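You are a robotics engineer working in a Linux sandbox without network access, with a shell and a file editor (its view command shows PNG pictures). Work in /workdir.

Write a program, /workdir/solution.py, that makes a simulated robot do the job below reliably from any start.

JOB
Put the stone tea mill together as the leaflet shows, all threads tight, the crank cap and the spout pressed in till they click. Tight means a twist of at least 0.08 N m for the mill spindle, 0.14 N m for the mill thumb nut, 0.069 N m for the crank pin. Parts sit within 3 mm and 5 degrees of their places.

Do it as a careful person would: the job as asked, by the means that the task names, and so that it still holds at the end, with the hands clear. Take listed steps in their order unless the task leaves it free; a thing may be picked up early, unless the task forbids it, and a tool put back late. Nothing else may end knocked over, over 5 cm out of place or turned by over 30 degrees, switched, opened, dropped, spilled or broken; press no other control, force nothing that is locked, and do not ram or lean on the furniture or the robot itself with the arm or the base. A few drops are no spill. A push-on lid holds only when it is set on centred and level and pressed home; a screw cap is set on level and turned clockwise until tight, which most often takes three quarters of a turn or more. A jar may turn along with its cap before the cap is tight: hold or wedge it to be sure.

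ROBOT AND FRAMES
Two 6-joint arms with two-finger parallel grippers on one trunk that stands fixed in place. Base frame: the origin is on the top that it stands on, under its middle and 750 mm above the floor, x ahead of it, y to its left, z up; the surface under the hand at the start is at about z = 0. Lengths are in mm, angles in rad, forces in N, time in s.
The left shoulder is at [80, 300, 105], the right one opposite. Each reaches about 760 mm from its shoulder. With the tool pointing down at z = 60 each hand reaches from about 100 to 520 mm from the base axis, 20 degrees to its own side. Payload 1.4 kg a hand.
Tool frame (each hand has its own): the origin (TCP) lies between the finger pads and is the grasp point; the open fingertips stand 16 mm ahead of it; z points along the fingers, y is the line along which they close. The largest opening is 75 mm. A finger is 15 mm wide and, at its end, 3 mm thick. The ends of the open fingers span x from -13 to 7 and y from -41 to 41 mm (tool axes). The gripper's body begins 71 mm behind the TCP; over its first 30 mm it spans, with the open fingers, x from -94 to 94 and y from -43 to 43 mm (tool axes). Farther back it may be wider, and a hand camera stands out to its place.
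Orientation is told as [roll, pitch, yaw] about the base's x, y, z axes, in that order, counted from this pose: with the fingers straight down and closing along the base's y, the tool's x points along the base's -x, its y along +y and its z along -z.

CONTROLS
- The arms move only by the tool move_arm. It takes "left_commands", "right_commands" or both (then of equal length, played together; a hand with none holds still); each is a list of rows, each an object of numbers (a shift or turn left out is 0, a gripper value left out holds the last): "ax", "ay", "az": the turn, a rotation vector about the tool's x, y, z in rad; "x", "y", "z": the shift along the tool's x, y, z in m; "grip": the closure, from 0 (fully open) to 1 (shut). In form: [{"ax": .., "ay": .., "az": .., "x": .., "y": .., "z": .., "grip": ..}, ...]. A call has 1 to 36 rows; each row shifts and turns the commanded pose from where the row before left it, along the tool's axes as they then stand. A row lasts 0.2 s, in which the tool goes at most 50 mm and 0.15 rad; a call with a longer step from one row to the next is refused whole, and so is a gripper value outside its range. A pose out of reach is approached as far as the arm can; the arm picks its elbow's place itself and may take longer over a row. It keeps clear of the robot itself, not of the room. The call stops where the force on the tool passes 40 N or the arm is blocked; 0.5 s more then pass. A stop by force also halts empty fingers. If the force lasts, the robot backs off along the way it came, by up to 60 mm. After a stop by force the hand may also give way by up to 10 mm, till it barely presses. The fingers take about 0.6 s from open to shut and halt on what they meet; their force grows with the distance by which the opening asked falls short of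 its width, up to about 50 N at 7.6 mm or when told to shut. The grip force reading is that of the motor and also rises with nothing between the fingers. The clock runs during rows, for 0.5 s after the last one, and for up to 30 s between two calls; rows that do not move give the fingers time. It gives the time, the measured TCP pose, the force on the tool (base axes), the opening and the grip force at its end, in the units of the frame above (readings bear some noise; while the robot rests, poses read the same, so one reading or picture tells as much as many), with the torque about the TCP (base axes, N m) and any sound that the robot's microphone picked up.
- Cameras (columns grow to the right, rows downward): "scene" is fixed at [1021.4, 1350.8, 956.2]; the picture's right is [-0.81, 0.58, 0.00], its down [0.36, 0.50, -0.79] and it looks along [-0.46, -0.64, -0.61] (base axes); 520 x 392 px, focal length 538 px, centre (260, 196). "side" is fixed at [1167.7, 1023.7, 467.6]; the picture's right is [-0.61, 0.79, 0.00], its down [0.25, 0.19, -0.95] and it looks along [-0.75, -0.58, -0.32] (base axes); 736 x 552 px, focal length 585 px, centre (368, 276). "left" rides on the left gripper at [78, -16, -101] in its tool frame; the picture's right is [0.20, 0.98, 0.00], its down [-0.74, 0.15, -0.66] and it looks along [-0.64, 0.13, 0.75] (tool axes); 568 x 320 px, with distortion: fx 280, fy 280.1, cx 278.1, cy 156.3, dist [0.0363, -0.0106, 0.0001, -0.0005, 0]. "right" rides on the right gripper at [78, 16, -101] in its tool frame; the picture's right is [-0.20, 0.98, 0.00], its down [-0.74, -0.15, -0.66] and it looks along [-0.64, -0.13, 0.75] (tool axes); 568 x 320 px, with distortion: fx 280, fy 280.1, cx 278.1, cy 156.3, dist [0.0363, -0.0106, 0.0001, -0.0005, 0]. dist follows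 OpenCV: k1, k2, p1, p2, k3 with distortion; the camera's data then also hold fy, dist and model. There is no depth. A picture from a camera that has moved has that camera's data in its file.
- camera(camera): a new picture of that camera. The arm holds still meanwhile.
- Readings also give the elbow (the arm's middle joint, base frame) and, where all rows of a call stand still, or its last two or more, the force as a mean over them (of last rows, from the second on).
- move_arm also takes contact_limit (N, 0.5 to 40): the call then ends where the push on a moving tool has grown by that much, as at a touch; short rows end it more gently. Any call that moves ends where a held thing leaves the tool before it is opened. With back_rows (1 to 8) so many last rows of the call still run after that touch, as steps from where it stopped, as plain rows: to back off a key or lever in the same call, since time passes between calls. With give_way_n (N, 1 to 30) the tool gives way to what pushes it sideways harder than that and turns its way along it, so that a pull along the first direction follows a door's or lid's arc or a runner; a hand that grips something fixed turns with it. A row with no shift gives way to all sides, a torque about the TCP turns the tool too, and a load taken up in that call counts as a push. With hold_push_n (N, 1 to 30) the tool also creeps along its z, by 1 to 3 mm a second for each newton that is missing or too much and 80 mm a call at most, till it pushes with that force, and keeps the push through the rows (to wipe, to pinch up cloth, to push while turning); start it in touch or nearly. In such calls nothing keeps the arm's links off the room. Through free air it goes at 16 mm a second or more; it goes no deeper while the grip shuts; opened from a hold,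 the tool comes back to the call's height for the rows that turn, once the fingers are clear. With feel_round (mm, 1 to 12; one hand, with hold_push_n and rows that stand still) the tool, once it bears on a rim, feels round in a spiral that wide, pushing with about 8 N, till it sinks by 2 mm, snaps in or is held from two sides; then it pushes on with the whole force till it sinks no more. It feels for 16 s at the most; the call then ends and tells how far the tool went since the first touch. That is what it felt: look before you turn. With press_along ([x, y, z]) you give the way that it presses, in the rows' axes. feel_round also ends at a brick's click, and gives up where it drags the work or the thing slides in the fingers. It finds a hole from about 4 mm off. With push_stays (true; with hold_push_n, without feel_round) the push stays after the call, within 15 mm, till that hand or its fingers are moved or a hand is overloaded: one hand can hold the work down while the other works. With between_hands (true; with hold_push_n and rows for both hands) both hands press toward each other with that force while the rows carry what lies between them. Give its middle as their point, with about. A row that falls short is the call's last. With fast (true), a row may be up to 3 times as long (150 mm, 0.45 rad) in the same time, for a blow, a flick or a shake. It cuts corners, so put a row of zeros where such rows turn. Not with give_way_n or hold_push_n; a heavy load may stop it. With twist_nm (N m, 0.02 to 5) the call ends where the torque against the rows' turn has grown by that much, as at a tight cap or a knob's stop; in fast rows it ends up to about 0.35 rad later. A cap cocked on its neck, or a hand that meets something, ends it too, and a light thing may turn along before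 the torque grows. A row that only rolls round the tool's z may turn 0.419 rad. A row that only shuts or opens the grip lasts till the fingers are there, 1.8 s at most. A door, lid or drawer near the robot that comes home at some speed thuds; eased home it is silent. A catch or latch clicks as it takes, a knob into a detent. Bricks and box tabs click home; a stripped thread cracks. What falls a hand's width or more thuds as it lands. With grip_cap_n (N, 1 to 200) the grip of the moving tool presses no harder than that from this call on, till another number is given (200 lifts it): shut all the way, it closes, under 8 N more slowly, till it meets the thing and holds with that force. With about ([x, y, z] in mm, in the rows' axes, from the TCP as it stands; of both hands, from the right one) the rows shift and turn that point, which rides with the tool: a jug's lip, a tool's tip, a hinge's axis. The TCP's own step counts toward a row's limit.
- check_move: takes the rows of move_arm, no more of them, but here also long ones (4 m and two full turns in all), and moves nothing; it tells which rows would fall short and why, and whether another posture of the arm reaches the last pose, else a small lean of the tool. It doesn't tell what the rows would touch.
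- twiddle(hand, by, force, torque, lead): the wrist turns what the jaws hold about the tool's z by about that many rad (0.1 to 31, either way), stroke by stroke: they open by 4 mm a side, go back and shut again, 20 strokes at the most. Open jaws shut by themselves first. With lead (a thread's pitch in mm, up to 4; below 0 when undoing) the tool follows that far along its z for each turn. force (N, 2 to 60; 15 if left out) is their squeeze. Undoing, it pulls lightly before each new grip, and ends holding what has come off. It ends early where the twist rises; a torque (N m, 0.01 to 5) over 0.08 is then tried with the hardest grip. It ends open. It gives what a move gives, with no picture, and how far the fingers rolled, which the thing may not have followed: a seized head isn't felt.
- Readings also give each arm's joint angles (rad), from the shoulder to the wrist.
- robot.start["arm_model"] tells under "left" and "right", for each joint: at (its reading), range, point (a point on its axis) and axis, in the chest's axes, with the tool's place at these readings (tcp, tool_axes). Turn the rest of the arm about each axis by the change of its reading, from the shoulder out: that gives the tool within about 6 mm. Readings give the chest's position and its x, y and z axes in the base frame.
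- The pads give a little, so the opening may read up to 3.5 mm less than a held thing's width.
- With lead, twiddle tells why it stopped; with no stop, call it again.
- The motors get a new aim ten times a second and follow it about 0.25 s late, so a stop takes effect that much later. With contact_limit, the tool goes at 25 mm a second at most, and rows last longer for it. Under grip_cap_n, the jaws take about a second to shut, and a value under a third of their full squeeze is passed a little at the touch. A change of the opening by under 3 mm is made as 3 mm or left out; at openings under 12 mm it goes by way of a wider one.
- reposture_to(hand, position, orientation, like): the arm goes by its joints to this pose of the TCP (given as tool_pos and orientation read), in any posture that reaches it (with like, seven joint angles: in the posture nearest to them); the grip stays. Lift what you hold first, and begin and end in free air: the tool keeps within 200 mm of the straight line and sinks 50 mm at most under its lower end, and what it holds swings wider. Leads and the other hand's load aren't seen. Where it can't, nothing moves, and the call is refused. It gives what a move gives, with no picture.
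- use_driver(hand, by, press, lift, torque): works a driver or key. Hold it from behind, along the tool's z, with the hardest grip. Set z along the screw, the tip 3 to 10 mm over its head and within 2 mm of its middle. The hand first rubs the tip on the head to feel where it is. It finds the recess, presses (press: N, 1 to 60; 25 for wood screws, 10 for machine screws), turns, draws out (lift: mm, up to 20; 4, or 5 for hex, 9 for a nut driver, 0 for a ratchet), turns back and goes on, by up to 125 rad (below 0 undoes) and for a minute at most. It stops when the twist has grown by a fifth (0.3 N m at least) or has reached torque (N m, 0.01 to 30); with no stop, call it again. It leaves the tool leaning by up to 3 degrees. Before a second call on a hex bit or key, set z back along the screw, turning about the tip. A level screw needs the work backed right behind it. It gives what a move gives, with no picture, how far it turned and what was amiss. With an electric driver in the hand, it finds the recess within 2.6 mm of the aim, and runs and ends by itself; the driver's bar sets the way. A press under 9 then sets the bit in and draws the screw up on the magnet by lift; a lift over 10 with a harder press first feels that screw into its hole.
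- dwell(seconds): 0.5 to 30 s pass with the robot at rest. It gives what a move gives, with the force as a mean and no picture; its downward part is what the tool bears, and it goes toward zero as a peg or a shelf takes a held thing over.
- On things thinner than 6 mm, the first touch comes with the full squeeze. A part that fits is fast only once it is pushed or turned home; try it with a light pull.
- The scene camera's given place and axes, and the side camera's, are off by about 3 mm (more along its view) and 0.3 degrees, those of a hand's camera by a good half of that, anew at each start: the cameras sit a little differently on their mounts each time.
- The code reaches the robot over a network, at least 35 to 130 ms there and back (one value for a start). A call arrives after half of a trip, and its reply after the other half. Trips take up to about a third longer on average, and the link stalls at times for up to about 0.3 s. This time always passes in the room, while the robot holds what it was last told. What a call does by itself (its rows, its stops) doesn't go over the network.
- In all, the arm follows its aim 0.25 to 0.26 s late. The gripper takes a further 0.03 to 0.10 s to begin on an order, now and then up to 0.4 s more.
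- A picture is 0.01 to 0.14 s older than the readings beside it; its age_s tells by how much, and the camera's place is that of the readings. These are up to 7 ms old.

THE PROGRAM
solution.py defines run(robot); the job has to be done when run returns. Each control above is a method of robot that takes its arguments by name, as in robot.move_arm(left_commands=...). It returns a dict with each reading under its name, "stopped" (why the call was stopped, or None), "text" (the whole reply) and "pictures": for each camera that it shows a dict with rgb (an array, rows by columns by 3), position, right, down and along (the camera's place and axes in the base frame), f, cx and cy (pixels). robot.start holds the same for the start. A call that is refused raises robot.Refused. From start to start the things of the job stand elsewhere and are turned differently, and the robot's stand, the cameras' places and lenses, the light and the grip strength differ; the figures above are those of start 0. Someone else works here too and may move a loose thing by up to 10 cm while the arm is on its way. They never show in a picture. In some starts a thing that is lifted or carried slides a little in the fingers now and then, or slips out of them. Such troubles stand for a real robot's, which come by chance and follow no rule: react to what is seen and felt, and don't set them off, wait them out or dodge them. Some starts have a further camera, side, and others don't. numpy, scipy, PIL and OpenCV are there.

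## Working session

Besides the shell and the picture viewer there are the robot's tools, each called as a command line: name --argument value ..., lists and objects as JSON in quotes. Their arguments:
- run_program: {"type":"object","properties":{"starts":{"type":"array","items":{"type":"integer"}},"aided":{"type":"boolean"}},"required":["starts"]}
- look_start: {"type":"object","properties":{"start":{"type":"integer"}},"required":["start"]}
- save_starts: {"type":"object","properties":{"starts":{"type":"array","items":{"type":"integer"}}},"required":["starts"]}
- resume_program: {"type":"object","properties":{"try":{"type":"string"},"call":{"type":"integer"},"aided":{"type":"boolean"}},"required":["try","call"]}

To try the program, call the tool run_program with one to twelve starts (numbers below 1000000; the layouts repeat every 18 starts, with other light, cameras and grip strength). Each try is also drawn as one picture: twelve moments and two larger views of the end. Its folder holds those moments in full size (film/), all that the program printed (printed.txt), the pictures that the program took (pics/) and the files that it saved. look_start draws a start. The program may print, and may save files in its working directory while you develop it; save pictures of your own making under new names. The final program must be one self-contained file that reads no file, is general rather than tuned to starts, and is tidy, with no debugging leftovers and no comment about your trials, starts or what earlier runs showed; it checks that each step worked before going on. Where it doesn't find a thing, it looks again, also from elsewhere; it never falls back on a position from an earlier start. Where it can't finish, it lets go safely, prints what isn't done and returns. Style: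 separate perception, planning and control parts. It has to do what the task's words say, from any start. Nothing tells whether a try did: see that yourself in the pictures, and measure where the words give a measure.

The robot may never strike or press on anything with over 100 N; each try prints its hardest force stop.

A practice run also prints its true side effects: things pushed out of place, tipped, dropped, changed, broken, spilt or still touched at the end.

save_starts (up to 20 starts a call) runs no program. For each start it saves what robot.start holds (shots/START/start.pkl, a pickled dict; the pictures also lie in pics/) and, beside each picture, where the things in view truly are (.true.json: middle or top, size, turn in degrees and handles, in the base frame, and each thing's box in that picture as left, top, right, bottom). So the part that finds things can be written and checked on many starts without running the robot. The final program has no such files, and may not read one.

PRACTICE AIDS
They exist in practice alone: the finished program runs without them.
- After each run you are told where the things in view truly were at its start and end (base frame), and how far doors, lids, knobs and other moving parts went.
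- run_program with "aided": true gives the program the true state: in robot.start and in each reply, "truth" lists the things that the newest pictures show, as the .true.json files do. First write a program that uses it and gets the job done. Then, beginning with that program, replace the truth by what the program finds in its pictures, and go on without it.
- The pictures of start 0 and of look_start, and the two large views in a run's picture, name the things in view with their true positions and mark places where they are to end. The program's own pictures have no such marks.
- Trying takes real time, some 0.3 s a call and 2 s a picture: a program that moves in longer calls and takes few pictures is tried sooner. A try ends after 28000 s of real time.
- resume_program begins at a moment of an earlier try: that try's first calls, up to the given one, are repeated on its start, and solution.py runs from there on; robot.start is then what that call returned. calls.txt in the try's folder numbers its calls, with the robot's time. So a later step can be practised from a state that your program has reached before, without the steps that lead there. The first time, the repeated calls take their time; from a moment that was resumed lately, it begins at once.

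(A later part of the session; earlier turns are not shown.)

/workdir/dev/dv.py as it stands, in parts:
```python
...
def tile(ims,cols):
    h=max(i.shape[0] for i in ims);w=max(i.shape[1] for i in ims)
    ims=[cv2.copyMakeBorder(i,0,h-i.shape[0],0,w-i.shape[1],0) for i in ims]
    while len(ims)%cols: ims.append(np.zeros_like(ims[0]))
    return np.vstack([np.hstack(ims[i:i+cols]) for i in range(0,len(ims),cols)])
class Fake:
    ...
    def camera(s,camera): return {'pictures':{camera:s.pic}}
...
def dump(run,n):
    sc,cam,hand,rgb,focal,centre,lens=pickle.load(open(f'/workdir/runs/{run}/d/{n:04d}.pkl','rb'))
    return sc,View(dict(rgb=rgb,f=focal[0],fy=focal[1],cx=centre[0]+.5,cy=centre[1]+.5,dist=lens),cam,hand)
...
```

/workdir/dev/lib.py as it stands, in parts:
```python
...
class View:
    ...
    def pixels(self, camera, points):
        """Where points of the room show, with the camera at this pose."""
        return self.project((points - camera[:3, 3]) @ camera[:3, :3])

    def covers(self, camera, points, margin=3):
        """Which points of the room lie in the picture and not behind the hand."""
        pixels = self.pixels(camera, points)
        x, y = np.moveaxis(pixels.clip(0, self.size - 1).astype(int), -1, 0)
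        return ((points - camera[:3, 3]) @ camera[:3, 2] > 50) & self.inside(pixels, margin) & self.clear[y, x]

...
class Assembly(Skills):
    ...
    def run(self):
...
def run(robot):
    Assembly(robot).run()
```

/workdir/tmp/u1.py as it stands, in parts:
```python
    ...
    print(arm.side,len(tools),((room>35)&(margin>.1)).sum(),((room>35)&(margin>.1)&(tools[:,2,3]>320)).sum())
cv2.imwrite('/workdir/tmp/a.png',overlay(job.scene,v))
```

View /workdir/runs/028_start88/v/0003.jpg

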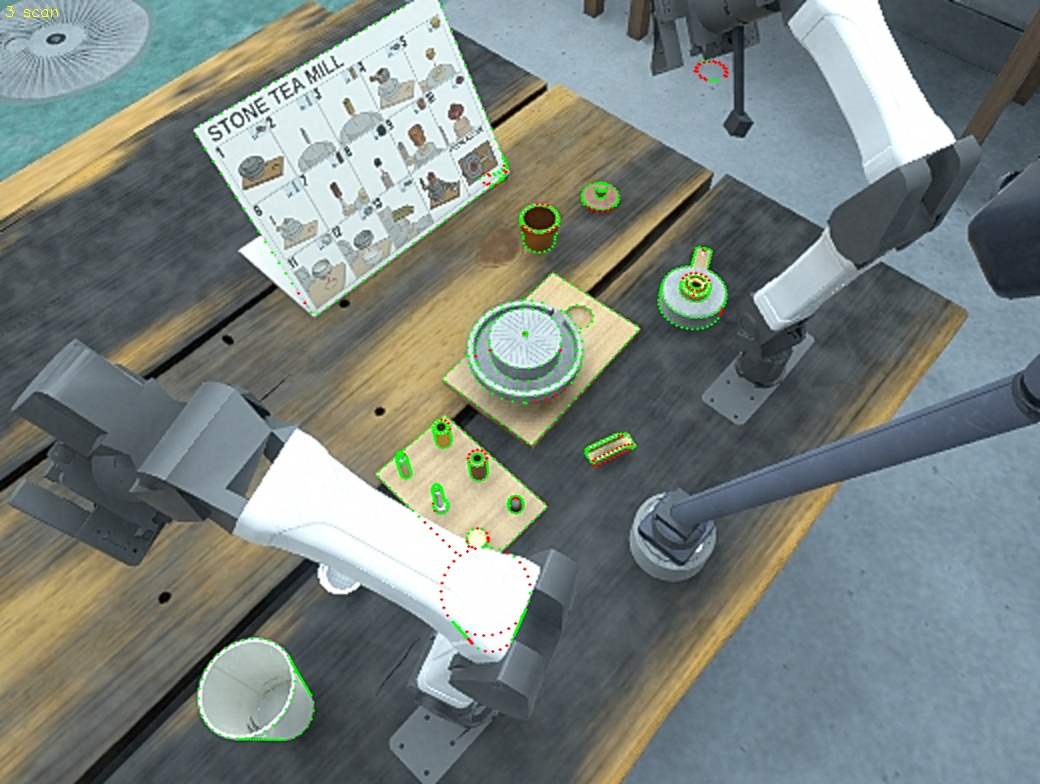

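```bash
cd /workdir; grep -H -B1 -A4 -E '^ *[0-9]+ .*left the tool' runs/01[45]_*/log.txt | cut -c6-260 | sed 's/; the commanded.*//' | head -90
```

```text
015_start49/log.txt- 582        need lid=0.85 guesses 0 moved (-0.1,-0.3,-0.2) 0.2deg
015_start49/log.txt: 584  982.4 r set_on.travel        n22 p(414,-293,171) lag(162.5,-192.3,-61.8) F(1,-1,0) Tz-0.03 g0.0/9 stopped in row 9 (right hand): the held thing left the tool
015_start49/log.txt-TROUBLE hopper lid | the right arm stopped in row 9 (right hand): the held thing left the tool
015_start49/log.txt-SAVED t584 call 584 t 982.4
015_start49/log.txt- 585  983.6 r recover              n3  p(414,-293,171) lag(0.0,-0.5,-0.1) F(0,-0,-1) Tz-0.04 g0.0/10  
015_start49/log.txt- 586  984.7 r let_go.open          n1  p(414,-294,171) lag(0.0,-1.0,0.0) F(0,0,0) Tz0.02 g34.1/0  

015_start53/log.txt- 709        need spout=0.89 guesses 0 moved (0.1,0.2,0.4) 0.9deg
015_start53/log.txt: 711 1133.6 r set_on.travel        n17 p(182,-120,114) lag(-112.6,46.4,8.0) F(1,2,-0) Tz0.00 g0.0/40 stopped in row 8 (right hand): the held thing left the tool
015_start53/log.txt-TROUBLE bamboo spout | the right arm stopped in row 8 (right hand): the held thing left the tool
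015_start53/log.txt-SAVED t711 call 711 t 1133.6
015_start53/log.txt- 712 1134.8 r recover              n3  p(182,-120,114) lag(0.1,0.0,0.2) F(-1,1,-1) Tz-0.02 g0.0/40  
015_start53/log.txt- 713 1135.8 r let_go.open          n1  p(182,-120,114) lag(0.0,0.1,0.2) F(0,1,-1) Tz0.02 g35.9/0  

015_start53/log.txt- 731        need spout=0.88 guesses 0 moved (0.2,-0.3,0.3) 1.0deg
015_start53/log.txt: 733 1174.0 r set_on.travel        n18 p(199,-145,116) lag(-96.5,17.1,8.2) F(-0,0,0) Tz0.00 g0.0/12 stopped in row 8 (right hand): the held thing left the tool
015_start53/log.txt-TROUBLE bamboo spout | the right arm stopped in row 8 (right hand): the held thing left the tool
015_start53/log.txt-SAVED t733 call 733 t 1174.0
015_start53/log.txt- 734 1175.2 r recover              n3  p(199,-145,116) lag(-0.3,0.4,0.2) F(0,0,-0) Tz-0.01 g0.0/40  
015_start53/log.txt- 735 1176.2 r let_go.open          n1  p(199,-144,116) lag(-0.4,0.5,0.2) F(0,1,-0) Tz0.03 g35.9/0  

015_start56/log.txt-  81        need spindle=0.92 guesses 0 moved (0.4,0.3,-0.1) 0.1deg
015_start56/log.txt:  83  232.5 r set_on.travel        n16 p(270,12,171) lag(21.3,103.5,8.8) F(1,1,0) Tz-0.01 g0.0/38 stopped in row 8 (right hand): the held thing left the tool
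015_start56/log.txt-TROUBLE mill spindle | the right arm stopped in row 8 (right hand): the held thing left the tool
015_start56/log.txt-SAVED t83 call 83 t 232.5
015_start56/log.txt-  84  233.8 r recover              n3  p(270,12,171) lag(0.1,0.2,-0.1) F(-0,-0,-0) Tz-0.03 g0.0/39  
015_start56/log.txt-  85  234.8 r let_go.open          n1  p(270,12,171) lag(0.0,0.3,-0.1) F(0,0,-1) Tz-0.01 g28.1/0  

015_start56/log.txt- 757 1320.5 r pick.lift            n5  p(15,137,44) lag(-2.0,-6.9,-7.2) F(-0,-3,-2) Tz0.02 g56.6/29  
015_start56/log.txt: 758 1323.2 r lift.go              n2  p(17,141,79) lag(-1.5,-4.7,-3.0) F(0,-1,0) Tz-0.01 g6.1/0 stopped in row 2 (right hand): the held thing left the tool
015_start56/log.txt-TROUBLE powder bowl | the right arm stopped in row 2 (right hand): the held thing left the tool
015_start56/log.txt-SAVED t758 call 758 t 1323.2
015_start56/log.txt- 759 1324.4 r recover              n3  p(16,140,79) lag(-0.7,-0.4,0.2) F(0,0,-0) Tz0.04 g0.0/9  
015_start56/log.txt- 760 1325.6 r let_go.open          n1  p(16,140,79) lag(-0.9,-0.4,0.2) F(-1,1,0) Tz-0.02 g71.4/0  

015_start57/log.txt- 178  345.1 l pick.close           n1  p(409,719,49) lag(-0.4,1.4,4.4) F(1,1,1) Tz0.02 g42.2/58  
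015_start57/log.txt: 179  347.8 l pick.lift            n10 p(418,731,87) lag(-2.5,-4.2,-12.4) F(-1,-2,-2) Tz0.02 g9.6/0 stopped in row 10 (left hand): the held thing left the tool
015_start57/log.txt-TROUBLE runner stone | the left arm stopped in row 10 (left hand): the held thing left the tool
015_start57/log.txt-SAVED t179 call 179 t 347.8
015_start57/log.txt- 180  349.0 l recover              n3  p(418,731,86) lag(-0.3,-0.8,-1.2) F(-0,0,1) Tz0.01 g0.0/41  
015_start57/log.txt- 181  350.2 l let_go.open          n1  p(418,731,87) lag(0.2,-0.6,-0.7) F(-0,0,0) Tz-0.02 g56.2/0  

015_start59/log.txt- 163        need stone=0.82 guesses 0 moved (0.2,0.7,0.4) 0.2deg
015_start59/log.txt: 165  299.6 l set_on.travel        n17 p(368,819,282) lag(80.7,281.9,46.7) F(-1,-1,-1) Tz-0.06 g0.0/39 stopped in row 6 (left hand): the held thing left the tool
015_start59/log.txt-TROUBLE runner stone | the left arm stopped in row 6 (left hand): the held thing left the tool
015_start59/log.txt-SAVED t165 call 165 t 299.6
015_start59/log.txt- 166  300.9 l recover              n3  p(367,819,282) lag(-0.8,0.4,-0.2) F(-0,0,0) Tz0.01 g0.0/40  
015_start59/log.txt- 167  302.1 l let_go.open          n1  p(368,819,281) lag(-0.6,0.3,-1.2) F(0,-0,-0) Tz-0.01 g56.8/0  

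015_start59/log.txt- 230  389.0 l pick.lift            n5  p(398,318,37) lag(-1.1,0.4,-5.1) F(0,-0,-1) Tz-0.01 g25.1/34  
015_start59/log.txt: 231  390.3 l lift.go              n2  p(402,319,61) lag(0.2,1.3,-2.5) F(2,-0,1) Tz0.00 g9.0/0 stopped in row 2 (left hand): the held thing left the tool
015_start59/log.txt-TROUBLE mill thumb nut | the left arm stopped in row 2 (left hand): the held thing left the tool
015_start59/log.txt-SAVED t231 call 231 t 390.3
015_start59/log.txt- 232  391.5 l recover              n3  p(402,319,61) lag(0.0,-0.1,0.5) F(1,1,0) Tz0.03 g0.0/44  
015_start59/log.txt- 233  392.8 l let_go.open          n1  p(402,319,61) lag(0.1,-0.3,0.5) F(-0,-1,0) Tz0.02 g40.0/0  
```

```bash
cd /workdir; grep -n -E 'TRUTH|toppled|=====|need (nut|cap)' runs/017_start0/log.txt runs/017_start16/log.txt runs/017_start4/log.txt | cut -c1-200 | head -70; cat dev/crop.py dev/sheet.py
```

```text
runs/017_start0/log.txt:14:===== nut
runs/017_start0/log.txt:18:  22        need nut=0.86 guesses 0 moved (-0.8,-0.3,-0.1) 0.2deg
runs/017_start0/log.txt:21:  24        need nut=0.86 guesses 0 moved (0.0,0.1,-0.1) 0.2deg
runs/017_start0/log.txt:28:  30        need nut=0.71 guesses 7 moved (-0.4,0.6,0.5) 1.0deg
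runs/017_start0/log.txt:30:  33        need nut=0.57 guesses 18 moved (0.3,0.5,3.0) 4.1deg
runs/017_start0/log.txt:35:toppled mill thumb nut (151.3,92.3,38.0)
runs/017_start0/log.txt:77:TRUTH mill thumb nut ([173.0, 121.0, 8.0], [26.0, 26.0, 17.0], 180.0) est (679.2,-874.8,13.0) tilt 90 yaw 87 trust 1
runs/017_start0/log.txt:122:TRUTH mill thumb nut ([173.0, 121.0, 8.0], [26.0, 26.0, 17.0], 180.0) est (682.4,-877.0,13.0) tilt 90 yaw 94 trust 1
runs/017_start0/log.txt:162:TRUTH mill thumb nut ([173.0, 121.0, 8.0], [26.0, 26.0, 17.0], 180.0) est (641.4,-543.1,13.0) tilt 90 yaw -95 trust 1
runs/017_start0/log.txt:207:TRUTH mill thumb nut ([173.0, 121.0, 8.0], [26.0, 26.0, 17.0], 180.0) est (166.3,123.3,8.5) tilt 0 yaw 0 trust 2
runs/017_start0/log.txt:208:===== grip
runs/017_start0/log.txt:231:toppled crank grip (208.5,85.4,36.8)
runs/017_start0/log.txt:245:TRUTH crank grip ([228.0, 95.0, 12.0], [24.0, 24.0, 44.0], 132.0) est (225.8,96.4,11.8) tilt 90 yaw 41 trust 2
runs/017_start0/log.txt:267:TRUTH crank grip ([230.0, -114.0, 22.0], [24.0, 24.0, 44.0], 0.0) est (227.1,-113.8,21.8) tilt 0 yaw -75 trust 2
runs/017_start0/log.txt:268:===== sleeve
runs/017_start0/log.txt:288:toppled brass sleeve (143.8,83.6,35.8)
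runs/017_start0/log.txt:324:TRUTH brass sleeve ([157.0, 100.0, 19.0], [22.0, 22.0, 40.0], 115.0) est (654.8,-596.2,10.8) tilt 90 yaw -90 trust 1
runs/017_start0/log.txt:358:TRUTH brass sleeve ([157.0, 100.0, 19.0], [22.0, 22.0, 40.0], 115.0) est (660.2,-679.7,10.8) tilt 90 yaw -88 trust 1
runs/017_start0/log.txt:396:TRUTH brass sleeve ([157.0, 100.0, 19.0], [22.0, 22.0, 40.0], 115.0) est (679.8,-513.0,10.8) tilt 90 yaw 171 trust 1
runs/017_start0/log.txt:442:TRUTH brass sleeve ([157.0, 100.0, 19.0], [22.0, 22.0, 40.0], 115.0) est (320.7,-939.7,10.8) tilt 90 yaw -90 trust 1
runs/017_start16/log.txt:31:===== +bowl
runs/017_start16/log.txt:42:===== cap
runs/017_start16/log.txt:46:  55        need cap=0.97 guesses 0 moved (0.4,0.0,0.1) 0.0deg
runs/017_start16/log.txt:49:  57        need cap=0.91 guesses 0 moved (0.2,0.0,0.1) 0.0deg
runs/017_start16/log.txt:56:  63        need cap=0.72 guesses 5 moved (-0.2,-0.3,0.9) 0.7deg
runs/017_start16/log.txt:59:  67        need cap=1.00 guesses 0 moved (-0.3,0.0,0.1) 0.5deg
runs/017_start16/log.txt:64:toppled crank cap (400.3,267.3,34.8)
runs/017_start16/log.txt:70:TRUTH crank cap ([393.0, 276.0, 10.0], [20.0, 20.0, 16.0], 19.0) est (394.3,278.3,9.8) tilt 90 yaw 34 trust 2
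runs/017_start16/log.txt:72:  80        need cap=0.47 guesses 1 moved (-0.4,0.1,0.0) 1.3deg
runs/017_start16/log.txt:75:  82        need cap=0.43 guesses 1 moved (0.0,0.0,0.0) 0.0deg
runs/017_start16/log.txt:84:TRUTH crank cap ([393.0, 276.0, 10.0], [20.0, 20.0, 16.0], 19.0) est (392.7,279.7,9.8) tilt 90 yaw 97 trust 2
runs/017_start16/log.txt:87:  93        need cap=0.98 guesses 0 moved (-0.2,-0.6,0.1) 0.7deg
runs/017_start16/log.txt:90:  95        need cap=0.56 guesses 1 moved (-0.4,0.0,0.0) 0.5deg
runs/017_start16/log.txt:99: 103        need cap=0.54 guesses 20 moved (4.1,-0.5,-11.8) 1.4deg
runs/017_start16/log.txt:102: 106        need cap=0.41 guesses 18 moved (0.0,0.0,0.0) 0.0deg
runs/017_start16/log.txt:108: 111        need cap=0.74 guesses 1 moved (-18.0,7.7,-0.1) 0.0deg
runs/017_start16/log.txt:109:TRUTH crank cap ([381.0, 140.0, 8.0], [20.0, 20.0, 16.0], -129.0) est (384.8,141.6,7.6) tilt 0 yaw -30 trust 2
runs/017_start16/log.txt:110:===== nut
runs/017_start16/log.txt:113: 114        need nut=0.60 guesses 1 moved (0.7,0.1,0.0) 0.1deg
runs/017_start16/log.txt:116: 116        need nut=0.94 guesses 0 moved (-0.5,-0.2,0.0) 0.0deg
runs/017_start16/log.txt:123: 122        need nut=1.00 guesses 0 moved (0.7,-1.2,0.2) 0.2deg
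runs/017_start16/log.txt:126: 125        need nut=0.70 guesses 13 moved (0.0,-0.1,-0.1) 0.1deg
runs/017_start16/log.txt:131:toppled mill thumb nut (301.7,-290.2,38.0)
runs/017_start16/log.txt:168:TRUTH mill thumb nut ([324.0, -312.0, 8.0], [26.0, 26.0, 17.0], 40.0) est (282.4,792.1,13.0) tilt 90 yaw 101 trust 1
runs/017_start16/log.txt:199:TRUTH mill thumb nut ([324.0, -312.0, 8.0], [26.0, 26.0, 17.0], 40.0) est (328.9,-311.8,8.5) tilt 0 yaw 0 trust 1
runs/017_start4/log.txt:23:===== pin
runs/017_start4/log.txt:43:toppled crank pin (291.7,71.0,34.8)
runs/017_start4/log.txt:85:TRUTH crank pin ([241.0, 33.0, 7.0], [18.0, 17.0, 65.0], -139.0) est (694.9,956.9,7.6) tilt 94 yaw 83 trust 1
runs/017_start4/log.txt:124:TRUTH crank pin ([241.0, 33.0, 7.0], [18.0, 17.0, 65.0], -139.0) est (694.9,956.7,7.6) tilt 94 yaw 83 trust 1
runs/017_start4/log.txt:167:TRUTH crank pin ([241.0, 33.0, 7.0], [18.0, 17.0, 65.0], -139.0) est (695.3,957.2,7.6) tilt 94 yaw 83 trust 1
runs/017_start4/log.txt:216:TRUTH crank pin ([241.0, 33.0, 7.0], [18.0, 17.0, 65.0], -139.0) est (695.5,957.3,7.6) tilt 94 yaw 83 trust 1
runs/017_start4/log.txt:220:===== cap
runs/017_start4/log.txt:225: 307        need cap=0.68 guesses 1 moved (0.4,0.2,0.0) 0.0deg
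runs/017_start4/log.txt:228: 309        need cap=0.77 guesses 1 moved (-0.1,0.2,-0.0) 0.1deg
runs/017_start4/log.txt:237: 317        need cap=0.97 guesses 0 moved (0.9,-0.3,0.9) 0.2deg
runs/017_start4/log.txt:239: 320        need cap=0.94 guesses 0 moved (-0.0,0.1,0.2) 0.3deg
runs/017_start4/log.txt:244:toppled crank cap (149.6,-10.5,34.8)
runs/017_start4/log.txt:293:TRUTH crank cap ([148.0, -4.0, 10.0], [20.0, 20.0, 16.0], -106.0) est (273.3,1006.3,9.8) tilt 90 yaw 80 trust 1
runs/017_start4/log.txt:334:TRUTH crank cap ([148.0, -4.0, 10.0], [20.0, 20.0, 16.0], -106.0) est (273.2,1006.3,9.8) tilt 90 yaw 80 trust 1
runs/017_start4/log.txt:372:TRUTH crank cap ([148.0, -4.0, 10.0], [20.0, 20.0, 16.0], -106.0) est (273.2,1006.3,9.8) tilt 90 yaw 80 trust 1
runs/017_start4/log.txt:420:TRUTH crank cap ([148.0, -4.0, 10.0], [20.0, 20.0, 16.0], -106.0) est (689.0,-1026.1,9.8) tilt 90 yaw 68 trust 1
runs/017_start4/log.txt:424:===== spindle
runs/017_start4/log.txt:446:toppled mill spindle (246.5,-200.4,31.8)
runs/017_start4/log.txt:482:TRUTH mill spindle ([195.0, -163.0, 7.0], [14.0, 14.0, 59.0], -133.0) est (293.3,734.4,24.3) tilt 90 yaw 91 trust 2
runs/017_start4/log.txt:530:TRUTH mill spindle ([195.0, -163.0, 7.0], [14.0, 14.0, 59.0], -133.0) est (696.7,1014.4,6.8) tilt 90 yaw 88 trust 1
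runs/017_start4/log.txt:569:TRUTH mill spindle ([195.0, -163.0, 7.0], [14.0, 14.0, 59.0], -133.0) est (696.6,1014.4,6.8) tilt 90 yaw 88 trust 1
runs/017_start4/log.txt:606:TRUTH mill spindle ([195.0, -163.0, 7.0], [14.0, 14.0, 59.0], -133.0) est (696.6,1014.4,6.8) tilt 90 yaw 88 trust 1
"""crop.py OUT THING SIZE run:call ... : zoomed crops round a thing (raw and with edges)"""
import sys; sys.path.insert(0,'/workdir/dev')
from dv import *
def crop(run,n,name,half,scale,fit=False):
    sc,v=dump(run,n); upgrade(sc); t=sc[name]
    c=v.pixels(v.camera.pose,carry(t.pose,t.middle)); 
    if fit: sc.observe(v,[t],0)
    x0,y0=np.clip(np.round(c-half),0,v.size-2*half).astype(int); box=(x0,y0,x0+2*half,y0+2*half)
    return np.vstack([overlay(sc,v,[],scale,f'{run[-2:]}:{n}',crop=box),overlay(sc,v,[t],scale,'',crop=box)])
if __name__=='__main__':
    half=int(sys.argv[3]); ims=[]
    for a in sys.argv[4:]:
        r,n=a.split(':'); ims.append(crop(r,int(n),sys.argv[2],half,max(1,int(190/half)),True))
    cv2.imwrite(sys.argv[1],tile(ims,min(5,len(ims))))
import sys,pickle,cv2,numpy as np,glob,os,re
def nat(s): return [int(t) if t.isdigit() else t for t in re.split(r'(\d+)',s)]
def sheet(files,out,cols=3,scale=1.0):
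    ims=[]
    for f in files:
        if f.endswith('.pkl'): im=np.ascontiguousarray(pickle.load(open(f,'rb'))['pic']['rgb'][:,:,::-1])
        else: im=cv2.imread(f)
        im=cv2.resize(im,None,fx=scale,fy=scale,interpolation=cv2.INTER_CUBIC if scale>=1 else cv2.INTER_AREA)
        cv2.putText(im,os.path.basename(f)[:-4],(4,16),0,.5,(0,255,255),1)
        ims.append(im)
    h=max(i.shape[0] for i in ims);w=max(i.shape[1] for i in ims)
    ims=[cv2.copyMakeBorder(i,0,h-i.shape[0],0,w-i.shape[1],0) for i in ims]
    while len(ims)%cols: ims.append(np.zeros_like(ims[0]))
    cv2.imwrite(out,np.vstack([np.hstack(ims[i:i+cols]) for i in range(0,len(ims),cols)]))
if __name__=='__main__':
    sheet(sorted(sys.argv[4:],key=nat),sys.argv[1],int(sys.argv[2]),float(sys.argv[3]))
```

```bash
cd /workdir; cat > tmp/u2.py <<'E'
import sys; sys.path.insert(0,'/workdir/dev')
from dv import *
def crops(run,lo,hi,p,half=22,most=6,scale=6):
    out=[]
    for f in sorted(glob.glob(f'/workdir/runs/{run}/d/*.pkl')):
        n=int(f[-8:-4])
        if lo<=n<=hi:
            sc,v=dump(run,n); C=v.camera.pose; p=np.array(p,float)
            if v.covers(C,p[None],half)[0]:
                d=np.linalg.norm(p-C[:3,3]); c=np.round(v.pixels(C,p)).astype(int)
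                im=cv2.resize(v.rgb[c[1]-half:c[1]+half,c[0]-half:c[0]+half,::-1],None,fx=scale,fy=scale,interpolation=cv2.INTER_CUBIC)
                cv2.putText(im,f'{run[-2:]}:{n} d{d:.0f}',(4,16),0,.5,(0,255,255),1); out.append((d,im))
    return [im for d,im in sorted(out,key=lambda a:a[0])[:most]]
if __name__=='__main__':
    ims=crops('017_start0',38,207,(173,121,8),most=5)+crops('017_start16',130,200,(324,-312,8),most=5)
    cv2.imwrite('/workdir/tmp/a.png',tile(ims,5))
E
python3 tmp/u2.py
```

```text
(no output)
```

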